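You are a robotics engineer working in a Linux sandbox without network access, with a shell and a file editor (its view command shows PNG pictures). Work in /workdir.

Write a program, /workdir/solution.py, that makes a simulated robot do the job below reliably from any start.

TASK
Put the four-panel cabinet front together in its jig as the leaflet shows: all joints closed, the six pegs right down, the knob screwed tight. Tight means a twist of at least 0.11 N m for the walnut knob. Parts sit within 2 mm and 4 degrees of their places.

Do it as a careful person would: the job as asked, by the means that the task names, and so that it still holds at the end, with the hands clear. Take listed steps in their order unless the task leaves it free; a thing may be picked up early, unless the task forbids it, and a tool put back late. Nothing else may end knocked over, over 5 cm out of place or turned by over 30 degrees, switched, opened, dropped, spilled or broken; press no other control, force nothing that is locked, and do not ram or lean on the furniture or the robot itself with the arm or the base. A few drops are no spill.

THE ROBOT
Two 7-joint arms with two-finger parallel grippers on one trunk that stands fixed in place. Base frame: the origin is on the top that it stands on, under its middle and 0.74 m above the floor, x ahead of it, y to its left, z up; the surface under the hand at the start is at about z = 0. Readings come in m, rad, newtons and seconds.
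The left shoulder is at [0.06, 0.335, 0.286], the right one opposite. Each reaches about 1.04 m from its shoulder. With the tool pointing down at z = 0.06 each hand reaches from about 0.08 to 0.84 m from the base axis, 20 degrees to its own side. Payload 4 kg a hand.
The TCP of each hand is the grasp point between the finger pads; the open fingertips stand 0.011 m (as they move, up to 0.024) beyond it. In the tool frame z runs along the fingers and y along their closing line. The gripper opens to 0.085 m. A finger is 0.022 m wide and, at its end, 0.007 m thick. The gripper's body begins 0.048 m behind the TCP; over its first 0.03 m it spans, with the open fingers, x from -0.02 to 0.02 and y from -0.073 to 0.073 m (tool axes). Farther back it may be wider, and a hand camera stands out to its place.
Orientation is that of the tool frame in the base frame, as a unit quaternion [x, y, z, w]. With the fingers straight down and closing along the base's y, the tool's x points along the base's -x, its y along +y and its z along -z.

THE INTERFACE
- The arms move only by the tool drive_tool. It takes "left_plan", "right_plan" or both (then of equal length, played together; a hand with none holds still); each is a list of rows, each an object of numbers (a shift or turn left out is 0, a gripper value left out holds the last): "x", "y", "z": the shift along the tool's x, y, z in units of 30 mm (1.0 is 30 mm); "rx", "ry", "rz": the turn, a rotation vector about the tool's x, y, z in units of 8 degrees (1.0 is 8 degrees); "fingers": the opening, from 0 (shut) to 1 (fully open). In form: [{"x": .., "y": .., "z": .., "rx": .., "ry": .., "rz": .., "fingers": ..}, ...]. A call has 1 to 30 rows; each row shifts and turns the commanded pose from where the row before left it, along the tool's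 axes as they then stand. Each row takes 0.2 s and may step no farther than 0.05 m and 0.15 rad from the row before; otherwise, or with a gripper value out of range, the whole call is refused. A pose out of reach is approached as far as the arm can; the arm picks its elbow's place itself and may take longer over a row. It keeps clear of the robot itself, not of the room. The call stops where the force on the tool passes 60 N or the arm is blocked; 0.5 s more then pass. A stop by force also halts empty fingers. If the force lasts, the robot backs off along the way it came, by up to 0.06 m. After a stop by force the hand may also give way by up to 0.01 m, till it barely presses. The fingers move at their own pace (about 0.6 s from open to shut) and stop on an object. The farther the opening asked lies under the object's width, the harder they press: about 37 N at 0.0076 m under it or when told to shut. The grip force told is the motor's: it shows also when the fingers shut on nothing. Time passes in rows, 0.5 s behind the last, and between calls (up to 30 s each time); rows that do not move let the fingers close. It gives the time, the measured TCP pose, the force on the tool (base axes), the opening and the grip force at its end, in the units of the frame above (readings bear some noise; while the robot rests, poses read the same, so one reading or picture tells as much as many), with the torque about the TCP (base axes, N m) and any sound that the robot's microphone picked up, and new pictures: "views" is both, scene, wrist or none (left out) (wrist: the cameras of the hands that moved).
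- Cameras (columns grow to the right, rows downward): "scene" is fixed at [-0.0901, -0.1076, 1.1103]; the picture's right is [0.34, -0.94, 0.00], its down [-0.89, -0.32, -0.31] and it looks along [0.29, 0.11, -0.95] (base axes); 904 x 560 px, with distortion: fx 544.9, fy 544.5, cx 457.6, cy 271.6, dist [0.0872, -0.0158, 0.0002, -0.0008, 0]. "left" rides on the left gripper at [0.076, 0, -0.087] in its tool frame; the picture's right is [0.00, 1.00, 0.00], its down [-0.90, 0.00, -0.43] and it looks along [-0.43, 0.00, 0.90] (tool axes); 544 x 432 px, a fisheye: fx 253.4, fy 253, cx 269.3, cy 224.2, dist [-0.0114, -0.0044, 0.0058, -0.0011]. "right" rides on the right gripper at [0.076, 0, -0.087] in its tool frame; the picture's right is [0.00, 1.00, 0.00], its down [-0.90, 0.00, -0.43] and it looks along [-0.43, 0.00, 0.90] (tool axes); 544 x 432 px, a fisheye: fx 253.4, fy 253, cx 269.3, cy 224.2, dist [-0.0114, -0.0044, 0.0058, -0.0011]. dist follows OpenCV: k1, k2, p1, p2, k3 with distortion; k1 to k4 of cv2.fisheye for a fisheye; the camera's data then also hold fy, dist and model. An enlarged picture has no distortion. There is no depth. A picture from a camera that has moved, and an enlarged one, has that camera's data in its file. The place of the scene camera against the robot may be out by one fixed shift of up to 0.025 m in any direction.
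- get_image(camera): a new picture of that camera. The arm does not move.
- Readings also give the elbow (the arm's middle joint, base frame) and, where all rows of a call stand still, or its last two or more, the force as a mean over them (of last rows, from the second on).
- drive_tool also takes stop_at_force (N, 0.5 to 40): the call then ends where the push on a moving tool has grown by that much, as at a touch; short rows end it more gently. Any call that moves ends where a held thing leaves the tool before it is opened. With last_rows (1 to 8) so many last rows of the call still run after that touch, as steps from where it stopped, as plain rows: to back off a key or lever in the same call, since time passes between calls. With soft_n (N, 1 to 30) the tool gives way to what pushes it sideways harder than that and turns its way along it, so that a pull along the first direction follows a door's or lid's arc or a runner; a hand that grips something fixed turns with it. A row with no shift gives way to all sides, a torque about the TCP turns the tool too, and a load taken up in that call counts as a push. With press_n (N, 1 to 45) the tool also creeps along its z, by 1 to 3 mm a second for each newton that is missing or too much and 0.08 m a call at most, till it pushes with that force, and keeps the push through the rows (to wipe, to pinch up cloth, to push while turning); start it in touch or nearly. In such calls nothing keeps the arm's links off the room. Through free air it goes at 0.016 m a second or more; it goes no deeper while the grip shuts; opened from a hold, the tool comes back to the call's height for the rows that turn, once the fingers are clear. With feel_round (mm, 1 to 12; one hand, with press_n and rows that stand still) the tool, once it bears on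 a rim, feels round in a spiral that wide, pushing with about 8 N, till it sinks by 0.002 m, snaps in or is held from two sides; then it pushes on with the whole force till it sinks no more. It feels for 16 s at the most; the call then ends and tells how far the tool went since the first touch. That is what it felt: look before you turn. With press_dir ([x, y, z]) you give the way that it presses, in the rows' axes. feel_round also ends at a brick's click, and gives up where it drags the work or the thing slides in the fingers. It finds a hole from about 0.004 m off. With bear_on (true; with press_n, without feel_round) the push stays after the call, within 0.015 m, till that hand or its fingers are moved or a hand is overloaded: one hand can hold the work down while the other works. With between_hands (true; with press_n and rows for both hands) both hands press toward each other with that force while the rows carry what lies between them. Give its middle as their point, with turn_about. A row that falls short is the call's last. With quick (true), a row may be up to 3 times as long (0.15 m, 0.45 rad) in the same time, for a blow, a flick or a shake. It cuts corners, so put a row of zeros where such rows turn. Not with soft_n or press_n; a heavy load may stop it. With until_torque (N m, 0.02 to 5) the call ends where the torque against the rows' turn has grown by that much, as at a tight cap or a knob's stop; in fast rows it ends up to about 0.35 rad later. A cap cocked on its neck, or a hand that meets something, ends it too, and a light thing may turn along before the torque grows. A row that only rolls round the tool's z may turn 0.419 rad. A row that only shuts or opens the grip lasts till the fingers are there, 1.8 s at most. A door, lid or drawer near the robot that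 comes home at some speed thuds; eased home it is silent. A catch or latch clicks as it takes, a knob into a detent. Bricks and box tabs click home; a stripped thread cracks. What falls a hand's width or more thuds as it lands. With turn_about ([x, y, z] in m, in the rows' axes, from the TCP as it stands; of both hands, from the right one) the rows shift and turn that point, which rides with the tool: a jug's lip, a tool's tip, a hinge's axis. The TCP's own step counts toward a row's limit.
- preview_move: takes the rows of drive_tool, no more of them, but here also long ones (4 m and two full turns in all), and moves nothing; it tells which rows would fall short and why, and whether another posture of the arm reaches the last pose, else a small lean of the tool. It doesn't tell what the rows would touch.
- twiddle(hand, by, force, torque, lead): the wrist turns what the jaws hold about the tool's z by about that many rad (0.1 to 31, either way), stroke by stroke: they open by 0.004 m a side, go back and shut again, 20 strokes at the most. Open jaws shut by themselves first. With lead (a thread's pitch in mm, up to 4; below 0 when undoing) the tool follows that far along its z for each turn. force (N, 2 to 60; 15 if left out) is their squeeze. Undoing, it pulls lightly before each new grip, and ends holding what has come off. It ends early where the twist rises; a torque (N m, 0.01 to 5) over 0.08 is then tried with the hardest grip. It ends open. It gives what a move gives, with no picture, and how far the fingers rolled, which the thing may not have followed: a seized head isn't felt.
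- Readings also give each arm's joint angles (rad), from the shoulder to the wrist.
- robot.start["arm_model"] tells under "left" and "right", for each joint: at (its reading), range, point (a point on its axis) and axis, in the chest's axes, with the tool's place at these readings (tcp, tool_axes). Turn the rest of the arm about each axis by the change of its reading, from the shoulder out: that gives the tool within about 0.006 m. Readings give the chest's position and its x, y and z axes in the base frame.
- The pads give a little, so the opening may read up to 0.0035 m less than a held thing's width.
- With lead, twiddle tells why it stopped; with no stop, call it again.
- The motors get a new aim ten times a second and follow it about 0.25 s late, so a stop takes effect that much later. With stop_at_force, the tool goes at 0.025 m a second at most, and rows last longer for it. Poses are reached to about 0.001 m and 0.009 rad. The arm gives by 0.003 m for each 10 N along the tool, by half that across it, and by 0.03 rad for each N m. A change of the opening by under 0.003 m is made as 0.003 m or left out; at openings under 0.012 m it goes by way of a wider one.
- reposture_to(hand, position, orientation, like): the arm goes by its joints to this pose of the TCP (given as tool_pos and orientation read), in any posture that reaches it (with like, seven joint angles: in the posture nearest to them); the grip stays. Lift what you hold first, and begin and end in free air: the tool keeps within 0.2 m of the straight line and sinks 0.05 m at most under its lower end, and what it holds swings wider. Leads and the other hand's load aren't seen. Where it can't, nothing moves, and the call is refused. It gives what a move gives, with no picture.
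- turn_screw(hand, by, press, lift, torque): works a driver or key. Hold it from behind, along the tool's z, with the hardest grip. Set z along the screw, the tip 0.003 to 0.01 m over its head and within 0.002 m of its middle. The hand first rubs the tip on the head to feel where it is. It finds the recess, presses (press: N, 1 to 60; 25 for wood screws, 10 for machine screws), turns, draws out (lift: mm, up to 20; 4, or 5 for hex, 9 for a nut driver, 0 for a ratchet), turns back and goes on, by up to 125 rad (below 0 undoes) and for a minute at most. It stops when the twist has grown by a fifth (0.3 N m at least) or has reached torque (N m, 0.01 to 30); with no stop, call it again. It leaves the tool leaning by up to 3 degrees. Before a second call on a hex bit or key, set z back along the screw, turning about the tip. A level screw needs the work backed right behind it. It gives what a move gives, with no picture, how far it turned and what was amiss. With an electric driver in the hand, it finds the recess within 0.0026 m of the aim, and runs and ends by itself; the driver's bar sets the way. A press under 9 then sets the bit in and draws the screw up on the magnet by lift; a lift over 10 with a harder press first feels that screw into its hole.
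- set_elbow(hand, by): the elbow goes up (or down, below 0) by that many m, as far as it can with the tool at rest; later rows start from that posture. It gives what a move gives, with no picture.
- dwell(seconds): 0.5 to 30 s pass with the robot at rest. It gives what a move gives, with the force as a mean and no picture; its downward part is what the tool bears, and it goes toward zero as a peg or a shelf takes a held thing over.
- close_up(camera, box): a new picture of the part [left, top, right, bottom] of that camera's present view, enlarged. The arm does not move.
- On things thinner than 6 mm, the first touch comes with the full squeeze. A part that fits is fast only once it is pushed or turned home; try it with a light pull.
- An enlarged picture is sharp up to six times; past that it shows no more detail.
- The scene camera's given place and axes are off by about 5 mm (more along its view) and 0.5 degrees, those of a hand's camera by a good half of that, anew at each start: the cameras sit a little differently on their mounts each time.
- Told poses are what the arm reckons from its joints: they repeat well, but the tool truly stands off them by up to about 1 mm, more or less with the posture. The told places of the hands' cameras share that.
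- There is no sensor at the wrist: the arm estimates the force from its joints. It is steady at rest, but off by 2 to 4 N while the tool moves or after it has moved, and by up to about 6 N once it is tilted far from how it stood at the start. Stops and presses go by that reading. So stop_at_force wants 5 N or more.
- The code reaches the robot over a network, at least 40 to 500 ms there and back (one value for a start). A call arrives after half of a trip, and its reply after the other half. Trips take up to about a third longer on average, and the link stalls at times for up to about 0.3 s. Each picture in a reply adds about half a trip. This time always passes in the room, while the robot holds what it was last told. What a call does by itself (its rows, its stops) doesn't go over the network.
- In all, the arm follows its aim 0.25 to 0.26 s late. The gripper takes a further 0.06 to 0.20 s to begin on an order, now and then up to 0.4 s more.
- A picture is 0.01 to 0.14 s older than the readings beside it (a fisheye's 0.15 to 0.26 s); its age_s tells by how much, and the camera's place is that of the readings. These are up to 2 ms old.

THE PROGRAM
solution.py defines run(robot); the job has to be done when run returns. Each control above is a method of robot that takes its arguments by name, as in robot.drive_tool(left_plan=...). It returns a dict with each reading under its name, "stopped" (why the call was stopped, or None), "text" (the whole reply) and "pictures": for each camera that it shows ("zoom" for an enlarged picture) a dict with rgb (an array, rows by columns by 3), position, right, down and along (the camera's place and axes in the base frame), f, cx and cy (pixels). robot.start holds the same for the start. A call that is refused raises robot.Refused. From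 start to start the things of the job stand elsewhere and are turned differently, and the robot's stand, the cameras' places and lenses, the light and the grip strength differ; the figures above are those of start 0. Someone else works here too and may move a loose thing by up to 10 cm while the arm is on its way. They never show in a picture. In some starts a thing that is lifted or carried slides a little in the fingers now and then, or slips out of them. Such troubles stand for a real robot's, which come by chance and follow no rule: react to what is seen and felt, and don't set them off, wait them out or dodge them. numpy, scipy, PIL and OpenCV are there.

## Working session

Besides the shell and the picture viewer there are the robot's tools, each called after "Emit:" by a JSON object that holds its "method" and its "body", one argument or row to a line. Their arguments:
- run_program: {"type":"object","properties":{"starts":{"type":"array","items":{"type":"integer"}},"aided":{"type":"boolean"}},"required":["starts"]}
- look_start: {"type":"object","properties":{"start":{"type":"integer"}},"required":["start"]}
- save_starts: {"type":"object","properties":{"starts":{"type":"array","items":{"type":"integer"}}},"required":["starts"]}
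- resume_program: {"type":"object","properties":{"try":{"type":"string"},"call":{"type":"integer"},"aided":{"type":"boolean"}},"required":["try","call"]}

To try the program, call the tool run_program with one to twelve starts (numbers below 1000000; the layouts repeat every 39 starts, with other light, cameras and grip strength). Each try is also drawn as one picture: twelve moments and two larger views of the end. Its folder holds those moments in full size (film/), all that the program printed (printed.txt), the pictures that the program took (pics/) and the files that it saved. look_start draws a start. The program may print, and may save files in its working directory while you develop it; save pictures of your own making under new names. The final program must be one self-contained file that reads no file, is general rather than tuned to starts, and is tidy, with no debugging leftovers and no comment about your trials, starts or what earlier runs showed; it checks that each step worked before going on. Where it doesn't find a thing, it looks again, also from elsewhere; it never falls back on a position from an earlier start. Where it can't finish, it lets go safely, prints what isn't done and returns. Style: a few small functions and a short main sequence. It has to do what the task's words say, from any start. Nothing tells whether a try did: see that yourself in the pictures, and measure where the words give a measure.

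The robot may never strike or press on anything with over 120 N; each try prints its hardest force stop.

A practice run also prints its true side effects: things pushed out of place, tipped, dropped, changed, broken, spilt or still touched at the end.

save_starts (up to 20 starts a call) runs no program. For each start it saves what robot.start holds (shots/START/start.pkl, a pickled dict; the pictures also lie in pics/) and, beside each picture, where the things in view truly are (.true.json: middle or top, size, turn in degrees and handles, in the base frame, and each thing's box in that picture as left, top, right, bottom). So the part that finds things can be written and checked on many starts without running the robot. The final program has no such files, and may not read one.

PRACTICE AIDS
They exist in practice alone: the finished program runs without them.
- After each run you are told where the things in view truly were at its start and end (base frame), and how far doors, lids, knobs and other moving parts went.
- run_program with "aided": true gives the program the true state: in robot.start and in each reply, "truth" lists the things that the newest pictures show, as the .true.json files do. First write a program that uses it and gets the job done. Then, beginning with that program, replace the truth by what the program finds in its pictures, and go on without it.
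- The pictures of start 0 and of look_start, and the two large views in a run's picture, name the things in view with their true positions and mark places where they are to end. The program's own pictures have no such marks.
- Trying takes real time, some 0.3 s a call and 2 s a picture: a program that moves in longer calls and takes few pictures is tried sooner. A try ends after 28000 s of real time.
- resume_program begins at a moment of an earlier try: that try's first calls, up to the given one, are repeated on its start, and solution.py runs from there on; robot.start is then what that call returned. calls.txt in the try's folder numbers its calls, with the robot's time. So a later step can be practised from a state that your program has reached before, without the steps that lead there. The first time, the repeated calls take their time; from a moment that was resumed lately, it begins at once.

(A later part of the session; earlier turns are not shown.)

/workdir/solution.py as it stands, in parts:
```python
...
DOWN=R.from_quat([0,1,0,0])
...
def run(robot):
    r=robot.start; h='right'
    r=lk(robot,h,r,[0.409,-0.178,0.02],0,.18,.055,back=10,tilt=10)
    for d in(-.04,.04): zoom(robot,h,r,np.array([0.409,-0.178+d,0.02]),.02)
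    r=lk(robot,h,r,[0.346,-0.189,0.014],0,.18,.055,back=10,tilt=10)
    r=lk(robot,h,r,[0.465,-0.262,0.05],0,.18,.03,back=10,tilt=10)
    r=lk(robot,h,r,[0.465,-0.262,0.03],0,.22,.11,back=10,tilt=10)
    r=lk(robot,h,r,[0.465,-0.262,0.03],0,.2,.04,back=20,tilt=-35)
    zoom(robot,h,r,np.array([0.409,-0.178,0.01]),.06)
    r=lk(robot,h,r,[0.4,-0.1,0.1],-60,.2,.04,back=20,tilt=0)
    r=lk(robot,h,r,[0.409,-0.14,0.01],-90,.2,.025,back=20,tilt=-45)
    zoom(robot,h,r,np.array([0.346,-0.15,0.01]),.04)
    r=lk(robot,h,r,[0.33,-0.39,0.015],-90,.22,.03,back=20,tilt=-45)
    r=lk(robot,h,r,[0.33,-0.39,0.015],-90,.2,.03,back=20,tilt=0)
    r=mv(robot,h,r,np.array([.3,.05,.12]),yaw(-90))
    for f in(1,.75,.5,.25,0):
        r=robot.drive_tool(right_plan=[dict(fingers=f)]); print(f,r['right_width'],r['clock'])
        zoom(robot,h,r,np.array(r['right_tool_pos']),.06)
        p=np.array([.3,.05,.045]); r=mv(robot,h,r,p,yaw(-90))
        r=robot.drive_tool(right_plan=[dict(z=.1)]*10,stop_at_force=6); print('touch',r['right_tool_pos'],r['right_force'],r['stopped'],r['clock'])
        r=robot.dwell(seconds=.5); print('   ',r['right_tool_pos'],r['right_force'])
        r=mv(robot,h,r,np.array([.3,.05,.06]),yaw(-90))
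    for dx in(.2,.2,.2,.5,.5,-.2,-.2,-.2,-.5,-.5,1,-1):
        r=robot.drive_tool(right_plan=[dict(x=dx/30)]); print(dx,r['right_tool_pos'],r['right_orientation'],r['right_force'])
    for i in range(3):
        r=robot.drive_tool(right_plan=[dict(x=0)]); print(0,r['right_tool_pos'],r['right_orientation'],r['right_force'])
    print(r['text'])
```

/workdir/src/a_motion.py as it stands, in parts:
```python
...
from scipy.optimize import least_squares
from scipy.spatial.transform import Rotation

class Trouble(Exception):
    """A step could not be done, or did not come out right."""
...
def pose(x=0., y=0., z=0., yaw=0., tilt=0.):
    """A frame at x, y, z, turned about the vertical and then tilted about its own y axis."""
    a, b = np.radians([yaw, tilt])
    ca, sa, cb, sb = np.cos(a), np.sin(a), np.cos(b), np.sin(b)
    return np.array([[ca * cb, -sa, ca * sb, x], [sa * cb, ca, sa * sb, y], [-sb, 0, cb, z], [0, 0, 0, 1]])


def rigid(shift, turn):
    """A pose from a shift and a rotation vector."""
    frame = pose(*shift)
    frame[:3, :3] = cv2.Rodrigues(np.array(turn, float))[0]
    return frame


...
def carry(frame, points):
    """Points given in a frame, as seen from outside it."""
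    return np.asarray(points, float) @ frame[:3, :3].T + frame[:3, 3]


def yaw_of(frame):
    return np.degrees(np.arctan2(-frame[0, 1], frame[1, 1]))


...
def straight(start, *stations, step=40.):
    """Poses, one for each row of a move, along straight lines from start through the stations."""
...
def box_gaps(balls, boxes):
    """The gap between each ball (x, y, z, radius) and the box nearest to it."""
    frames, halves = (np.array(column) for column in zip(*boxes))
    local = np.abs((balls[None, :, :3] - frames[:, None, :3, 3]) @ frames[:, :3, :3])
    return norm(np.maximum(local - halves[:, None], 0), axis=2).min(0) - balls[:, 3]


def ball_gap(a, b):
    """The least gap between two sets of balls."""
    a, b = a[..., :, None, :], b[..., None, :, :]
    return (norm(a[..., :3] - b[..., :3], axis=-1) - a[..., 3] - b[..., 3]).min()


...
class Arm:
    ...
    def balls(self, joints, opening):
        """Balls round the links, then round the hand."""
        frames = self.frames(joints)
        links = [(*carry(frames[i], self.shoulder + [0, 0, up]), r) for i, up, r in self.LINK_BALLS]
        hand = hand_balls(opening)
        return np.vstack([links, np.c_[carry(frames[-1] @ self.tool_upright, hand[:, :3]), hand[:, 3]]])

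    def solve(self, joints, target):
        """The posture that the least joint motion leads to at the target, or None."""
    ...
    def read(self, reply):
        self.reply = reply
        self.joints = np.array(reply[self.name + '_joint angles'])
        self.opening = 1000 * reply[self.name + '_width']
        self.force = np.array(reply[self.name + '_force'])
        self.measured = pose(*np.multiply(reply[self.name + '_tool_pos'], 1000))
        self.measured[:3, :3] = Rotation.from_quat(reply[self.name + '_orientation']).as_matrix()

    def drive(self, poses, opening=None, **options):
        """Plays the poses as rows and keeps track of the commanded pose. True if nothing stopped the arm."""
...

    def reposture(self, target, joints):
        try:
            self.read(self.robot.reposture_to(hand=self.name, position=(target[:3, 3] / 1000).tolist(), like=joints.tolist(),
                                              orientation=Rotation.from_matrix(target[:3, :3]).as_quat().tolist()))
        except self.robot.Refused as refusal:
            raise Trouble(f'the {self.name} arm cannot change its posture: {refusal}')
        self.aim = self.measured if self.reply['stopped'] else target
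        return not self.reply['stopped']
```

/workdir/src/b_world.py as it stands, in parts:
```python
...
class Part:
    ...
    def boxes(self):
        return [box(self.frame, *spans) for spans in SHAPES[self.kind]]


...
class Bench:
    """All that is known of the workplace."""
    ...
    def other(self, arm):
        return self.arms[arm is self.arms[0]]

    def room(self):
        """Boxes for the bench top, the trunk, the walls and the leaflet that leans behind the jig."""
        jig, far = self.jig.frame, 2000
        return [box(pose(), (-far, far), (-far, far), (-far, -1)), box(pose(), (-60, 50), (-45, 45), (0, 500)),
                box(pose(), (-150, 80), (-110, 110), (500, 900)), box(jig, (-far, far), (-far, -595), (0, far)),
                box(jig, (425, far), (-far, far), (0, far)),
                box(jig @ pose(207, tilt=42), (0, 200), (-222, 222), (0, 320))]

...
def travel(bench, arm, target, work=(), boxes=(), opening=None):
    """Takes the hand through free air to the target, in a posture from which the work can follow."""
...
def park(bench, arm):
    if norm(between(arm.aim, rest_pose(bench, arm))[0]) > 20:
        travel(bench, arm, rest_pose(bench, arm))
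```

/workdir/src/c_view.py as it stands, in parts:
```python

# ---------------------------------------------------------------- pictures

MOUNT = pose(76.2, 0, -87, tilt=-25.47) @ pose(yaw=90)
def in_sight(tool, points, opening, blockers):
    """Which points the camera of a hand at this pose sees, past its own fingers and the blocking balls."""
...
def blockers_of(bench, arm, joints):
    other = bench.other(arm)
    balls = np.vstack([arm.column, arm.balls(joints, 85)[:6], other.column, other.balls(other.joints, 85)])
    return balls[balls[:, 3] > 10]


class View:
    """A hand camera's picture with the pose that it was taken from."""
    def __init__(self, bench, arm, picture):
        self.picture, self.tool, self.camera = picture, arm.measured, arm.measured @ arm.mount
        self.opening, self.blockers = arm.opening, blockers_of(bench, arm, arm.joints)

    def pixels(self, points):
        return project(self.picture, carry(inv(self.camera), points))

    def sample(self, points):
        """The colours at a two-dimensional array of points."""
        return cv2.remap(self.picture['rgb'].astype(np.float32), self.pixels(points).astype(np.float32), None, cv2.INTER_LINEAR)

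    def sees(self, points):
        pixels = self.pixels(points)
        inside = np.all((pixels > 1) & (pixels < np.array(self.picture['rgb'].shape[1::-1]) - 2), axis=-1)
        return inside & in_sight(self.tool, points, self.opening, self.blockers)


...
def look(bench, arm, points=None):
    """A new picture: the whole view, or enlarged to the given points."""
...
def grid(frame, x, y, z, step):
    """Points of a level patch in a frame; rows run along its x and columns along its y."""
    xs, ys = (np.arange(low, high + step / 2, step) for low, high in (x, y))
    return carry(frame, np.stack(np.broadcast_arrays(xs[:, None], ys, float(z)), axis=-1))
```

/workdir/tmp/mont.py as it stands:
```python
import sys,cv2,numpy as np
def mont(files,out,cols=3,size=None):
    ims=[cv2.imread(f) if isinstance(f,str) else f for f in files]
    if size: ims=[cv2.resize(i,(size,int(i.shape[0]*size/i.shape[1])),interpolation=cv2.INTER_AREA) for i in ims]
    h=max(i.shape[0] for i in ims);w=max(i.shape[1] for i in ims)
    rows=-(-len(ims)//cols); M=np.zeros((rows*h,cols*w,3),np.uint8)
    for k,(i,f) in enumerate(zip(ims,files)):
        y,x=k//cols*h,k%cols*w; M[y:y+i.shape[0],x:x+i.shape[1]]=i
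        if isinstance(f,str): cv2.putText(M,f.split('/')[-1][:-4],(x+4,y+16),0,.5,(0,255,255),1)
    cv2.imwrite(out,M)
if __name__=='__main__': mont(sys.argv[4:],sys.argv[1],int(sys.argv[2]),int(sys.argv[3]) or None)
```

View /workdir/tmp/a.jpg

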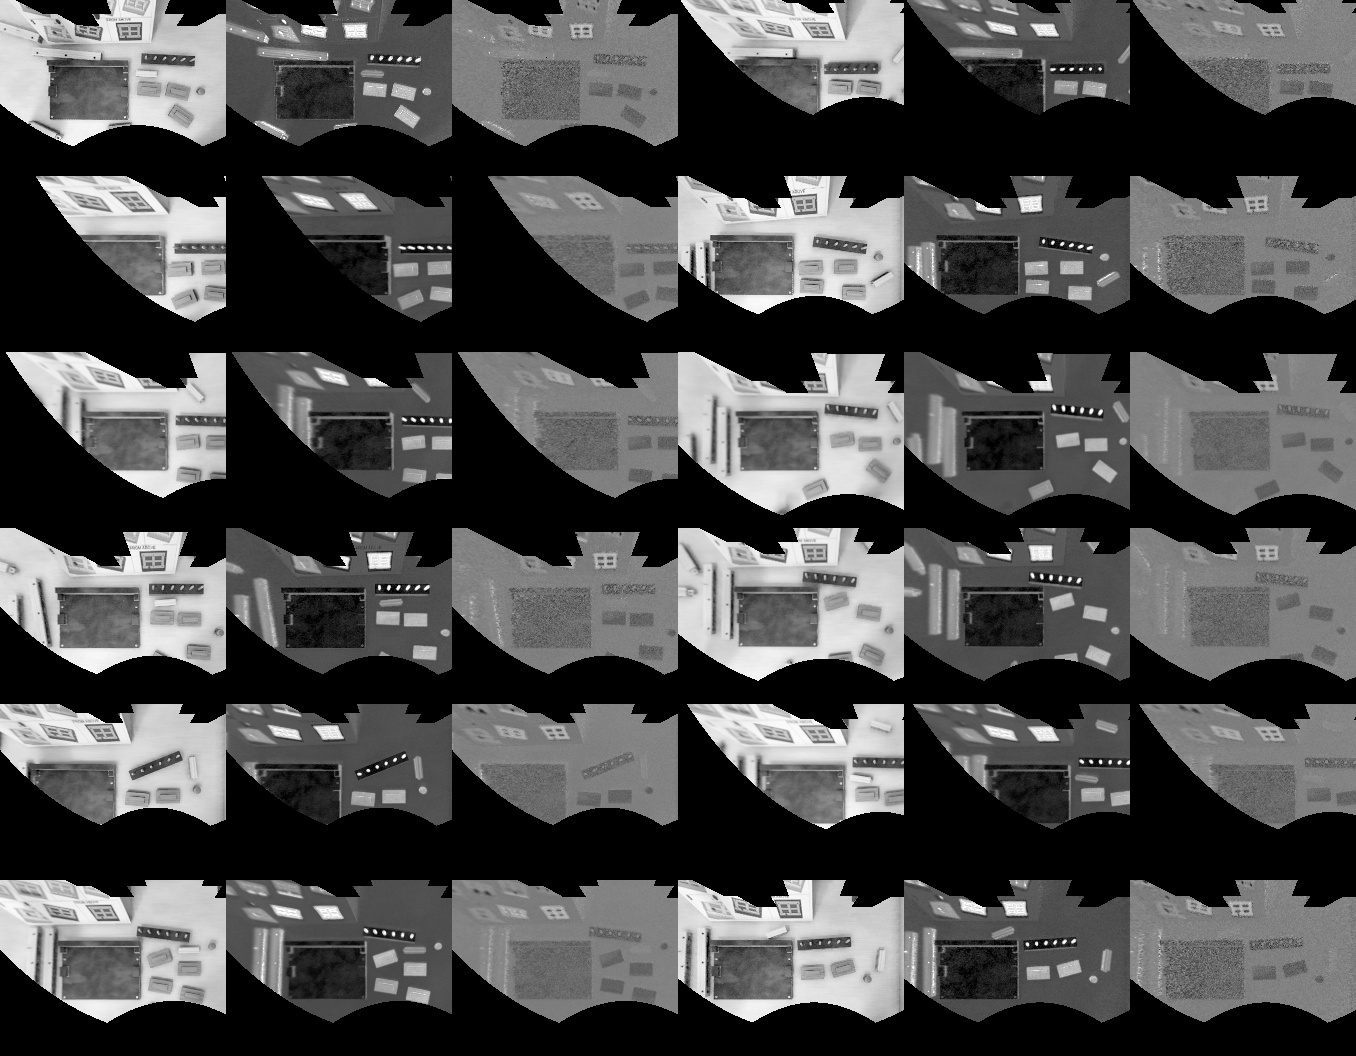

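```bash
cd /workdir && python3 - <<'E'
import re
s=open('src/c_view.py').read()
s=s.replace('''        self.opening, self.blockers = arm.opening, blockers_of(bench, arm, arm.joints)
''','''        self.arm, self.opening, self.blockers = arm, arm.opening, blockers_of(bench, arm, arm.joints)
''')
s=s.replace('''    def sample(self, points):
        """The colours at a two-dimensional array of points."""
        return cv2.remap(self.picture['rgb'].astype(np.float32), self.pixels(points).astype(np.float32), None, cv2.INTER_LINEAR)
''','''    def colours(self, points):
        """Brightness, warmth and greenness (logarithmic) at a two-dimensional array of points."""
        rgb = cv2.remap(self.picture['rgb'].astype(np.float32), self.pixels(points).astype(np.float32), None, cv2.INTER_LINEAR)
        return np.moveaxis(np.log(rgb + 6) @ np.array([[1 / 3, 1, -.5], [1 / 3, 0, 1], [1 / 3, -1, -.5]]), -1, 0)
''')
s+='''

def crossed(eye, points, boxes):
    """Which of the sight lines from the eye to the points pass through one of the boxes."""
    hit = np.zeros(points.shape[:-1], bool)
    for frame, half in boxes:
        start = carry(inv(frame), eye)
        rays = carry(inv(frame), points) - start + 1e-9
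        near, far = (-half * np.sign(rays) - start) / rays, (half * np.sign(rays) - start) / rays
        hit |= near.max(-1) < np.minimum(far.min(-1), 1)
    return hit
'''
open('src/c_view.py','w').write(s)
E
cat > src/d_find.py <<'E'


# ---------------------------------------------------------------- finding things

MAP_X, MAP_Y, MAP_STEP = (-30, 750), (-840, 750), 3.
MATERIAL = {'stile': 'pine', 'rail': 'pine', 'muntin': 'pine', 'panel': 'walnut', 'knob': 'walnut', 'rack': 'dark', 'jig': 'dark'}


def soft(value, width):
    return np.clip(value / width, -1, 1)


def material_maps(bench, views):
    """For each material a map of the bench: 1 where it lies, -1 where it does not, 0 where nothing was seen."""
    points, total, weights = grid(pose(), MAP_X, MAP_Y, 17, MAP_STEP), 0, 1e-30
    for view in views:
        eye, seen = view.camera[:3, 3], view.sees(points)
        if bench.jig:
            seen &= ~crossed(eye, points, bench.room()[1:]) & (carry(inv(bench.jig.frame), points)[..., 1] < 595)
        colours = view.colours(points)
        ranges = norm(points - eye, axis=-1)
        view.bench_colour = np.median(colours[:, seen & (colours[0] > np.median(colours[0, seen]) - .3)], axis=1)
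        weight = seen * (eye[2] / ranges) ** 6 / ranges ** 2
        total, weights = total + weight * (colours - view.bench_colour[:, None, None]), weights + weight
    bright, warm, green = (cv2.GaussianBlur(layer, (0, 0), .6) for layer in total / weights)
    wood, walnut = soft(warm - .11, .06), soft(-green - .015 - (bright + .1) / 30, .015)
    maps = {'pine': np.minimum(wood, -walnut), 'walnut': np.minimum(wood, walnut),
            'dark': np.maximum(soft(-bright - .65, .2), soft(warm - .5, .1))}
    return {name: (layer * (weights > 1e-20)).astype(np.float32) for name, layer in maps.items()}


def footprint(kind, points, margin=0.):
    """Which points, given in a part's frame, lie in its outline from above."""
    x, y = points[..., 0], points[..., 1]
    if kind == 'knob':
        return np.hypot(x, y) < 14 + margin
    return np.any([(x > a - margin) & (x < b + margin) & (y > c - margin) & (y < d + margin) for (a, b), (c, d), _ in SHAPES[kind]], axis=0)


def best_match(layer, kind):
    """The place on a map that looks most like the outline of this kind of thing, and how much (1 at best)."""
    reach = MAP_STEP * ((np.hypot(*np.abs(SHAPES[kind]).max((0, 2))[:2]) + 12) // MAP_STEP)
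    best = -1, None
    for yaw in {'knob': [0], 'jig': range(-12, 13, 2), 'stile': range(0, 180, 2)}.get(kind, range(0, 180, 4)):
        points = grid(pose(yaw=-yaw), (-reach, reach), (-reach, reach), 0, MAP_STEP)
        inner, outer = footprint(kind, points), footprint(kind, points, 11) & ~footprint(kind, points, 2)
        scores = cv2.filter2D(layer, -1, (inner / inner.sum() - outer / outer.sum()) / 2, borderType=cv2.BORDER_CONSTANT)
        _, score, _, (column, row) = cv2.minMaxLoc(scores)
        if score > best[0]:
            best = score, pose(MAP_X[0] + row * MAP_STEP, MAP_Y[0] + column * MAP_STEP, 0, yaw)
    return best


def erase(maps, part):
    covered = footprint(part.kind, grid(inv(part.frame), MAP_X, MAP_Y, 0, MAP_STEP), 5)
    for layer in maps.values():
        layer[covered] = -1


def find_jig(bench):
    """Finds the jig roughly in the hands' first pictures, or else from farther back."""
    views = [View(bench, arm, bench.robot.start['pictures'][arm.name]) for arm in bench.arms]
    for arm in bench.arms + [None]:
        score, frame = best_match(material_maps(bench, views)['dark'], 'jig')
        if score > .4:
            return Part('jig', frame)
        if arm:
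            arm.drive(straight(arm.aim, pose(-60, 0, 50) @ arm.aim))
            views.append(look(bench, arm))
    raise Trouble('the jig is not to be seen')


def go_and_look(bench, arm, eye, yaw, tilt=0., points=None):
    """Takes a picture with the hand's camera at the place eye."""
    travel(bench, arm, pose(*eye, yaw, tilt) @ DOWN @ pose(*-MOUNT[:3, 3]), opening=85)
    return look(bench, arm, points)


def survey(bench, arm, shift=0.):
    """Pictures of the arm's half of the bench."""
    y = bench.jig.frame[1, 3]
    return [go_and_look(bench, arm, (x + shift, y + arm.side * (out + shift), 370), 180)
            for x, out in ((240, 60), (275, 360), (430, 360), (610, 340))]


def screw_sightings(view, jig, reach):
    """The jig's screws that a picture shows, each as (number, its line of sight in the camera's frame)."""
    radii = norm(grid(pose(), (-6, 6), (-6, 6), 0, .25), axis=-1)
    ring = cv2.GaussianBlur(((radii > 1.6) & (radii < 3.6)).astype(np.float32), (0, 0), 2)
    for number, screw in enumerate(SCREWS):
        points = grid(jig @ pose(*screw), (-reach - 6, reach + 6), (-reach - 6, reach + 6), 0, .25)
        scores = cv2.matchTemplate(np.exp(view.colours(points)[0]).astype(np.float32), ring, cv2.TM_CCOEFF_NORMED)
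        _, score, _, (column, row) = cv2.minMaxLoc(scores)
        patch = points[row:row + 49:24, column:column + 49:24]
        if score > .6 and view.sees(patch).all():
            yield number, carry(inv(view.camera), patch[1, 1])


def calibrate(bench, arm):
    """Finds how the hand's camera truly sits, and where the jig is, from the jig's screws seen from several sides."""
    jig, sightings = bench.jig.frame, []
    for x, y, z, yaw in ((10, 20, 290, 270), (30, 0, 220, 225), (100, 60, 300, 180), (-50, 0, 190, 180), (30, 0, 220, 135), (10, -20, 290, 90)):
        view = go_and_look(bench, arm, carry(jig, (x, y, z)), yaw, 0, carry(jig, SCREWS * [1.3, 1.15, 1]))
        sightings += [(view.tool, *sighting) for sighting in screw_sightings(view, jig, 15)]
    if len(sightings) < 12:
        raise Trouble("the jig's screws are not to be seen")

    def misses(guess):
        mount, screws = arm.mount @ rigid(guess[:3], guess[3:6] / 100), carry(jig @ pose(*guess[6:]), SCREWS)
        seen = [(carry(inv(tool @ mount), screws[number]), line) for tool, number, line in sightings]
        return np.r_[np.ravel([(point - line * point[2] / line[2])[:2] for point, line in seen]), guess[:6] / 20, guess[8] * 3]

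    found = least_squares(misses, np.zeros(10), loss='soft_l1', f_scale=.3).x
    arm.mount, arm.jig = arm.mount @ rigid(found[:3], found[3:6] / 100), jig @ pose(*found[6:])
    bench.jig.frame = arm.jig
E
cat > tmp/mock.py <<'E'
"""kinematic mock robot"""
import pickle,sys,glob,time
import numpy as np
class Mock:
    class Refused(Exception): pass
    def __init__(s,start,G):
        s.G=G;s.start=pickle.load(open(f'/workdir/shots/{start}/start.pkl','rb'));s.clock=0;s.rep=0;s.reptime=0;s.calls=0;s.pics=0
        s.arms={n:G['Arm'](s,n) for n in('left','right')}
        for a in s.arms.values(): a.limits=a.limits+a.MARGINS[:,None]*[-1,1]
    def reply(s):
        r=dict(stopped=None,text='',clock=s.clock,pictures={});s.calls+=1
        for n,a in s.arms.items():
            r[n+'_joint angles']=list(a.joints);r[n+'_width']=a.opening/1000;r[n+'_force']=[0,0,0];r[n+'_tool_pos']=a.aim[:3,3]/1000
            r[n+'_orientation']=s.G['Rotation'].from_matrix(a.aim[:3,:3]).as_quat()
        return r
    def drive_tool(s,**k):
        for n,a in s.arms.items():
            rows=k.get(n+'_plan',[]);assert len(rows)<=30
            for r in rows:
                sh=np.array([r.get(c,0) for c in'xyz'])*30;tu=np.radians([r.get('r'+c,0)*8 for c in'xyz'])
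                assert np.linalg.norm(sh)<=50 and np.linalg.norm(tu)<=.15,(sh,tu)
                a.aim=a.aim@s.G['rigid'](sh,tu);q=a.solve(a.joints,a.aim);assert q is not None,(n,a.joints);a.joints=q
                s.clock+=max(.2,np.linalg.norm(sh)/25*('stop_at_force' in k))
                if 'fingers' in r: a.opening=85*r['fingers']
        s.clock+=.8
        return s.reply()
    def reposture_to(s,hand,position,orientation,like):
        a=s.arms[hand];dt=np.abs(a.joints-like).max()/.25+1;s.clock+=dt;s.rep+=1;s.reptime+=dt
        if s.G.get('VERB'): print('   reposture',hand,a.joints.round(2),np.round(like,2))
        a.joints=np.array(like);a.aim=s.G['pose'](*np.multiply(position,1000));a.aim[:3,:3]=s.G['Rotation'].from_quat(orientation).as_matrix()
        return s.reply()
    def get_image(s,camera): s.pics+=1;s.clock+=.4;return dict(pictures={camera:s.start['pictures'][camera]})
    def close_up(s,camera,box): s.pics+=1;s.clock+=.4;return dict(pictures={'zoom':s.start['pictures'][camera]})
def load(G):
    for f in sorted(glob.glob('/workdir/src/[a-y]_*.py')): exec(compile(open(f).read(),f,'exec'),G)
    np.set_printoptions(precision=2,suppress=True,linewidth=170)
E
cat > tmp/t4.py <<'E'
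import sys;sys.path.insert(0,'tmp');from mock import *
load(globals())
VERB=0
screw_sightings=lambda view,jig,reach:[(i,carry(inv(view.camera),carry(jig,p))) for i,p in enumerate(SCREWS) if in_sight(view.tool,carry(jig,p),85,view.blockers)]
J={}
for s in range(39):
    t=time.time();robot=Mock(s,globals());bench=Bench(robot,[Arm(robot,n) for n in('left','right')])
    sc,f=best_match(material_maps(bench,[View(bench,arm,robot.start['pictures'][arm.name]) for arm in bench.arms])['dark'],'jig')
    bench.jig=Part('jig',f);J[s]=f
    try:
        for a in bench.arms[::-1]:
            park(bench,bench.other(a));calibrate(bench,a);survey(bench,a)
    except Trouble as e: print(e,a.aim[:3,3])
    print(s,round(sc,2),f[:2,3],round(yaw_of(f)),round(robot.clock),robot.rep,round(robot.reptime),round(time.time()-t,1))
pickle.dump(J,open('tmp/jigs.pkl','wb'))
E
python3 tmp/t4.py
```

```text
0 0.86 [315.  48.] 0 74 2 11 0.7
1 0.62 [324.  -3.] 0 87 4 18 0.6
the right arm has no clear way [ 422.  -622.9  299.6]
2 0.83 [315. -96.] 0 7 0 0 0.4
3 0.93 [318.  96.] 0 74 2 11 0.6
4 0.71 [324. -99.] -2 79 1 6 0.8
5 0.94 [318.   0.] 0 85 5 26 0.6
6 0.95 [315.   0.] 0 74 2 11 0.6
7 0.86 [318.   0.] 0 77 3 16 0.6
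8 0.91 [318.  99.] 0 73 2 11 0.7
9 0.91 [ 315. -102.] 0 79 1 7 0.6
10 0.93 [315.  -3.] 0 71 1 8 0.6
11 0.92 [315.  99.] 0 74 2 11 0.6
12 0.94 [321.  96.] 0 75 2 12 0.7
13 0.89 [315.   0.] 0 74 2 11 0.5
the right arm has no clear way [ 426.3 -337.4  312.6]
14 0.96 [321.  -3.] 0 8 0 0 0.3
15 0.82 [315. -54.] 0 92 4 24 0.6
the right arm has no clear way [ 338.8 -144.   213. ]
16 0.88 [ 315. -204.] 0 22 0 0 0.4
17 0.91 [315. 102.] 0 74 2 12 0.5
18 0.86 [315.   0.] 0 84 3 15 0.6
19 0.81 [312.  99.] 0 68 1 3 0.5
20 0.97 [318. -99.] 0 75 1 5 0.6
21 0.98 [315.   0.] 0 86 5 27 0.6
the right arm has no clear way [ 341.8 -144.   213. ]
22 0.87 [ 318. -204.] 0 23 0 0 0.3
23 0.92 [318.  -6.] 0 88 4 20 0.6
24 0.97 [315.   0.] 0 75 2 12 0.7
25 0.89 [315.  -3.] 0 74 2 12 0.5
26 0.76 [315.   0.] 0 85 5 26 0.5
27 0.96 [321.   0.] 0 74 2 11 0.5
28 0.63 [327.   3.] 0 83 3 14 0.6
29 0.87 [315.  99.] 0 74 2 12 0.5
30 0.75 [318.  -3.] 0 72 1 8 0.5
31 0.88 [318. 102.] 0 77 3 16 0.5
32 0.71 [309. -51.] 0 77 3 14 0.7
33 0.95 [318.   0.] 0 86 5 28 0.6
34 0.71 [312. -54.] 0 89 5 30 0.6
35 0.94 [315.  48.] 0 76 3 15 0.5
36 0.79 [321.   6.] 0 84 3 15 0.6
37 0.96 [318.  -3.] 0 75 2 12 0.6
the right arm has no clear way [ 429.5 -332.2  285.9]
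38 0.72 [315.   3.] 0 8 0 0 0.3
```

```bash
cd /workdir && cat > tmp/t5.py <<'E'
import sys;sys.path.insert(0,'tmp');from mock import *
load(globals())
J=pickle.load(open('tmp/jigs.pkl','rb'))
for s in range(39):
    robot=Mock(s,globals());bench=Bench(robot,[Arm(robot,n) for n in('left','right')]);bench.jig=Part('jig',J[s])
    out=[]
    for a in bench.arms:
        B=a.balls(a.joints,85)
        g=np.array([(box_gaps(B,[b])).min() for b in bench.room()])
        out+=[a.joints,a.aim[:3,3].round(),g.round()[1:]]
    print(s,*out,round(ball_gap(*[a.balls(a.joints,85) for a in bench.arms])))
E
python3 tmp/t5.py
```

```text
0 [-0.08  0.31 -0.63  1.7   0.2   1.2   2.55] [424. 178. 264.] [225. 185. 651. 263. 235.] [-0.04  0.33 -0.68  1.5   0.2   1.39  2.5 ] [ 434. -151.  320.] [225. 184. 148. 252. 265.] 187
1 [ 0.32  0.64 -0.41  0.98  0.23  1.56  2.49] [540.  58. 316.] [223. 164. 582. 155. 189.] [ 0.58  0.53  1.02  1.54 -0.46  1.33 -2.65] [ 520. -355.  260.] [201. 130. 169. 179. 187.] 270
2 [ 0.85  0.67  0.09  1.08 -0.05  1.4   2.37] [452. -84. 253.] [152.  83. 533. 235. 207.] [-0.51  0.39  0.26  1.41 -0.1   1.36 -2.37] [ 422. -623.  300.] [225. 214.  -7. 267. 366.] 300
3 [-0.38  0.58 -1.1   1.41  0.51  1.46  2.43] [500. 212. 300.] [225. 223. 636. 191. 205.] [-0.01  0.36 -0.64  1.61  0.23  1.25  2.47] [ 435. -147.  273.] [225. 183. 105. 255. 235.] 220
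4 [ 0.57  0.76 -0.19  0.73  0.13  1.66  2.44] [543. -28. 310.] [200. 134. 599. 156. 184.] [ 0.11  0.23  0.66  1.71 -0.15  1.25 -2.56] [ 412. -485.  285.] [225. 166. 138. 273. 280.] 332
5 [ 0.26  0.62 -0.48  1.04  0.27  1.53  2.47] [538.  72. 309.] [225. 172. 593. 152. 183.] [ 2.04 -0.56  1.25  1.81  0.53  1.53  2.27] [ 367. -278.  328.] [225. 243.  16. 323. 322.] 255
6 [ 0.24  0.39 -0.44  1.42  0.17  1.37  2.46] [450.  98. 304.] [225. 163. 618. 238. 243.] [-0.58  0.39 -1.22  1.74  0.39  1.28  2.41] [ 406. -218.  279.] [225. 215. 116. 282. 258.] 173
7 [ 0.06  0.37 -0.58  1.57  0.21  1.26  2.47] [439. 136. 276.] [225. 179. 658. 251. 234.] [-0.26  0.26 -0.81  1.53  0.19  1.43  2.57] [ 419. -190.  342.] [225. 190. 176. 272. 294.] 189
8 [-0.63  0.51 -1.46  1.65  0.51  1.45  2.26] [408. 212. 311.] [225. 231. 634. 282. 281.] [-0.39  0.57 -1.03  1.52  0.5   1.33  2.45] [ 496. -224.  260.] [225. 223.  17. 194. 189.] 302
9 [ 0.39  0.4  -0.3   1.23  0.11  1.53  2.47] [454.  74. 354.] [221. 145. 695. 233. 273.] [ 0.49  0.43  0.99  1.67 -0.38  1.25 -2.56] [ 476. -408.  254.] [214. 139. 214. 214. 194.] 281
10 [-0.23  0.35 -0.89  1.57  0.28  1.35  2.45] [428. 168. 307.] [225. 195. 691. 259. 261.] [-0.77  0.57 -1.44  1.5   0.56  1.57  2.48] [ 456. -295.  336.] [225. 238.  50. 230. 260.] 316
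11 [-0.33  0.5  -0.94  1.4   0.4   1.45  2.54] [498. 219. 311.] [225. 211. 640. 190. 212.] [-0.01  0.35 -0.66  1.52  0.22  1.34  2.47] [ 437. -144.  303.] [225. 183. 101. 251. 252.] 220
12 [-0.28  0.43 -0.68  1.62  0.29  1.19  2.68] [484. 247. 246.] [225. 202. 672. 210. 183.] [-0.07  0.35 -0.7   1.6   0.23  1.27  2.48] [ 432. -157.  282.] [225. 186.  96. 261. 246.] 262
13 [ 0.12  0.38 -0.52  1.57  0.2   1.25  2.47] [442. 129. 269.] [225. 174. 649. 246. 226.] [-0.67  0.67 -1.43  1.57  0.66  1.48  2.36] [ 470. -272.  287.] [225. 242.  40. 216. 216.] 254
14 [ 0.24  0.42 -0.48  1.41  0.19  1.37  2.42] [451.  88. 299.] [225. 164. 611. 242. 243.] [-2.24 -0.77 -1.28  1.66 -0.74  1.71 -2.21] [ 426. -337.  313.] [129.  70. 186. 270. 279.] 153
15 [ 0.24  0.43 -0.48  1.44  0.2   1.32  2.41] [452.  87. 282.] [225. 165. 662. 235. 226.] [ 0.46  0.48  0.99  1.56 -0.41  1.32 -2.56] [ 501. -410.  266.] [218. 146. 165. 188. 199.] 285
16 [ 0.84  0.64  0.11  0.79 -0.07  1.7   2.38] [454. -75. 354.] [156.  85. 649. 234. 273.] [ 0.31  0.34  0.96  1.46 -0.27  1.49 -2.5 ] [ 454. -477.  345.] [225. 157. 248. 235. 267.] 221
17 [-0.71  0.55 -1.27  1.64  0.54  1.35  2.5 ] [460. 288. 274.] [225. 235. 707. 227. 214.] [ 0.18  0.42 -0.53  1.48  0.22  1.3   2.41] [449. -98. 279.] [225. 171. 103. 238. 226.] 238
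18 [ 0.27  0.44 -0.44  1.48  0.19  1.26  2.41] [452.  84. 264.] [225. 162. 606. 235. 214.] [ 0.58  0.52  1.06  1.48 -0.46  1.41 -2.64] [ 518. -364.  286.] [202. 131. 157. 171. 203.] 262
19 [ 2.29 -0.66  1.37  1.81  0.64  1.5   2.12] [392. 241. 295.] [225. 246. 662. 292. 277.] [-0.09  0.38 -0.72  1.68  0.27  1.19  2.44] [ 431. -160.  252.] [225. 189.  89. 253. 219.] 258
20 [ 0.83  0.65  0.07  0.79 -0.04  1.71  2.37] [454. -76. 354.] [158.  88. 544. 237. 276.] [-0.3   0.34  0.43  1.43 -0.14  1.41 -2.41] [ 430. -579.  319.] [225. 200.  41. 262. 342.] 277
21 [ 0.12  0.41 -0.58  1.49  0.23  1.31  2.42] [446. 110. 285.] [225. 176. 630. 241. 232.] [ 2.08 -0.53  1.27  1.73  0.5   1.58  2.3 ] [ 374. -268.  349.] [225. 242.  31. 313. 329.] 245
22 [ 0.76  0.42 -0.12  1.42  0.05  1.3   2.26] [376. -21. 278.] [183.  86. 704. 314. 282.] [-0.25  0.45  0.48  1.42 -0.21  1.33 -2.41] [ 468. -580.  277.] [225. 207. 145. 223. 238.] 276
23 [ 0.24  0.38 -0.43  1.43  0.15  1.37  2.48] [448. 104. 307.] [225. 163. 631. 242. 248.] [ 1.01  0.5   1.49  1.81 -0.52  1.32 -2.54] [ 433. -327.  263.] [148.  51. 200. 258. 235.] 264
24 [-0.03  0.28 -0.59  1.55  0.16  1.36  2.57] [428. 167. 317.] [225. 181. 688. 259. 267.] [-0.4   0.69 -1.05  1.42  0.6   1.37  2.47] [ 539. -246.  245.] [225. 234.  97. 148. 137.] 289
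25 [ 0.01  0.36 -0.62  1.58  0.22  1.27  2.47] [437. 143. 280.] [225. 182. 667. 250. 236.] [-0.45  0.51 -1.09  1.42  0.45  1.47  2.52] [ 488. -238.  318.] [225. 221. 116. 199. 223.] 240
26 [ 0.34  0.64 -0.38  1.    0.23  1.53  2.48] [541.  52. 305.] [222. 162. 573. 147. 176.] [ 2.08 -0.55  1.27  1.76  0.52  1.56  2.28] [ 374. -269.  338.] [225. 243.  25. 314. 322.] 225
27 [ 0.23  0.39 -0.44  1.46  0.17  1.33  2.46] [448. 103. 292.] [225. 164. 624. 245. 240.] [-0.85  0.6  -1.53  1.55  0.6   1.56  2.46] [ 447. -310.  329.] [225. 242.  25. 247. 269.] 267
28 [ 0.42  0.67 -0.31  0.97  0.19  1.52  2.47] [543.  29. 293.] [217. 153. 546. 157. 175.] [ 0.13  0.58  0.82  1.37 -0.42  1.36 -2.45] [ 535. -498.  258.] [225. 190.  20. 166. 279.] 303
29 [-0.48  0.58 -1.21  1.44  0.54  1.48  2.43] [491. 234. 307.] [225. 231. 655. 196. 214.] [ 0.19  0.42 -0.51  1.5   0.21  1.27  2.42] [ 448. -102.  271.] [225. 170. 106. 239. 222.] 193
30 [-0.15  0.58 -0.81  1.43  0.43  1.31  2.45] [516. 172. 250.] [225. 206. 697. 174. 159.] [-0.61  0.58 -1.33  1.46  0.56  1.53  2.45] [ 476. -262.  324.] [225. 234.  73. 214. 238.] 297
31 [-0.61  0.68 -1.36  1.38  0.66  1.59  2.46] [508. 286. 317.] [225. 240. 706. 183. 211.] [ 0.39  0.2  -0.34  1.52  0.07  1.43  2.41] [364. -92. 346.] [213. 130. 103. 326. 337.] 267
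32 [ 0.46  0.71 -0.32  0.83  0.21  1.63  2.45] [544.   8. 318.] [213. 148. 579. 138. 178.] [ 1.97 -0.48  1.24  1.74  0.46  1.57  2.38] [ 365. -279.  354.] [225. 239.  88. 316. 334.] 200
33 [ 0.19  0.41 -0.52  1.4   0.2   1.39  2.42] [450.  97. 309.] [225. 169. 617. 240. 248.] [ 1.97 -0.56  1.43  1.68  0.55  1.55  2.57] [ 415. -351.  335.] [225. 246.  12. 276. 302.] 302
34 [ 0.28  0.74 -0.37  0.98  0.25  1.46  2.55] [589.  76. 254.] [225. 178. 651.  95. 103.] [ 1.96 -0.7   1.33  1.79  0.68  1.55  2.43] [ 405. -364.  300.] [225. 247.  19. 280. 275.] 337
35 [ 0.16  0.32 -0.44  1.44  0.14  1.41  2.54] [440. 134. 329.] [225. 167. 607. 247. 266.] [-0.53  0.6  -1.2   1.56  0.56  1.37  2.42] [ 484. -248.  268.] [225. 233.  34. 203. 195.] 244
36 [ 0.08  0.31 -0.53  1.4   0.15  1.47  2.53] [438. 141. 348.] [225. 174. 656. 256. 286.] [ 0.53  0.52  1.08  1.51 -0.46  1.39 -2.56] [ 510. -396.  281.] [210. 139. 119. 185. 229.] 299
37 [ 0.11  0.36 -0.56  1.41  0.19  1.44  2.47] [444. 122. 330.] [225. 174. 646. 247. 267.] [-0.49  0.6  -0.99  1.41  0.5   1.4   2.63] [ 531. -291.  274.] [225. 232.  96. 159. 166.] 283
38 [ 0.42  0.19 -0.29  1.5   0.06  1.45  2.42] [365.  92. 353.] [214. 128. 610. 322. 338.] [-2.23 -0.79 -1.33  1.71 -0.77  1.64 -2.21] [ 430. -332.  286.] [127.  69. 185. 260. 254.] 81
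```

```bash
cd /workdir && cat > tmp/t5.py <<'E'
import sys;sys.path.insert(0,'tmp');from mock import *
load(globals())
J=pickle.load(open('tmp/jigs.pkl','rb'))
robot=Mock(0,globals());bench=Bench(robot,[Arm(robot,n) for n in('left','right')]);bench.jig=Part('jig',pose(311.5,52.5))
a=bench.arms[1];B=a.balls(np.array([-0.445, 1.009, -1.278, 1.44, 0.85, 1.506, 2.314]),85);print(B[:10])
import json
for s in (2,20,28):
    print(s,J[s][:2,3])
E
python3 tmp/t5.py; grep -n -i "stop\|wall\|ram" runs/006_start0/printed.txt | cut -c1-200 | tail -5; python3 tmp/mont.py tmp/a.jpg 2 0 shots/2/pics/000_scene.png shots/14/pics/000_scene.png shots/2/pics/000_right.png shots/33/pics/000_scene.png
```

```text
[[  60.02 -329.81  285.83   60.  ]
 [ 121.13 -358.95  328.45   52.  ]
 [ 180.83 -396.7   385.97   48.  ]
 [ 249.58 -429.49  433.91   48.  ]
 [ 310.7  -458.64  476.52   50.  ]
 [ 371.95 -488.64  519.7    60.  ]
 [ 423.62 -429.14  505.88   48.  ]
 [ 475.64 -369.79  492.78   44.  ]
 [ 527.32 -310.3   478.97   44.  ]
 [ 575.87 -254.43  466.12   52.  ]]
2 [315. -96.]
20 [318. -99.]
28 [327.   3.]
18:touch [0.2989, 0.0493, 0.0294] [-0.6, -1.2, 0.5] stopped in row 8 (right hand): the force on the tool changed by as much as was asked; the commanded pose now lies on the row's line, as far along as
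23:touch [0.3004, 0.0496, 0.0337] [-1.6, -1.2, 0.8] stopped in row 6 (right hand): the force on the tool changed by as much as was asked; the commanded pose now lies on the row's line, as far along as
28:touch [0.2994, 0.0509, 0.0356] [0.2, 0.4, 1.1] stopped in row 5 (right hand): the force on the tool changed by as much as was asked; the commanded pose now lies on the row's line, as far along as t
33:touch [0.3007, 0.0499, 0.0354] [-1.0, -0.8, 1.0] stopped in row 6 (right hand): the force on the tool changed by as much as was asked; the commanded pose now lies on the row's line, as far along as
74:stops so far: 1
```

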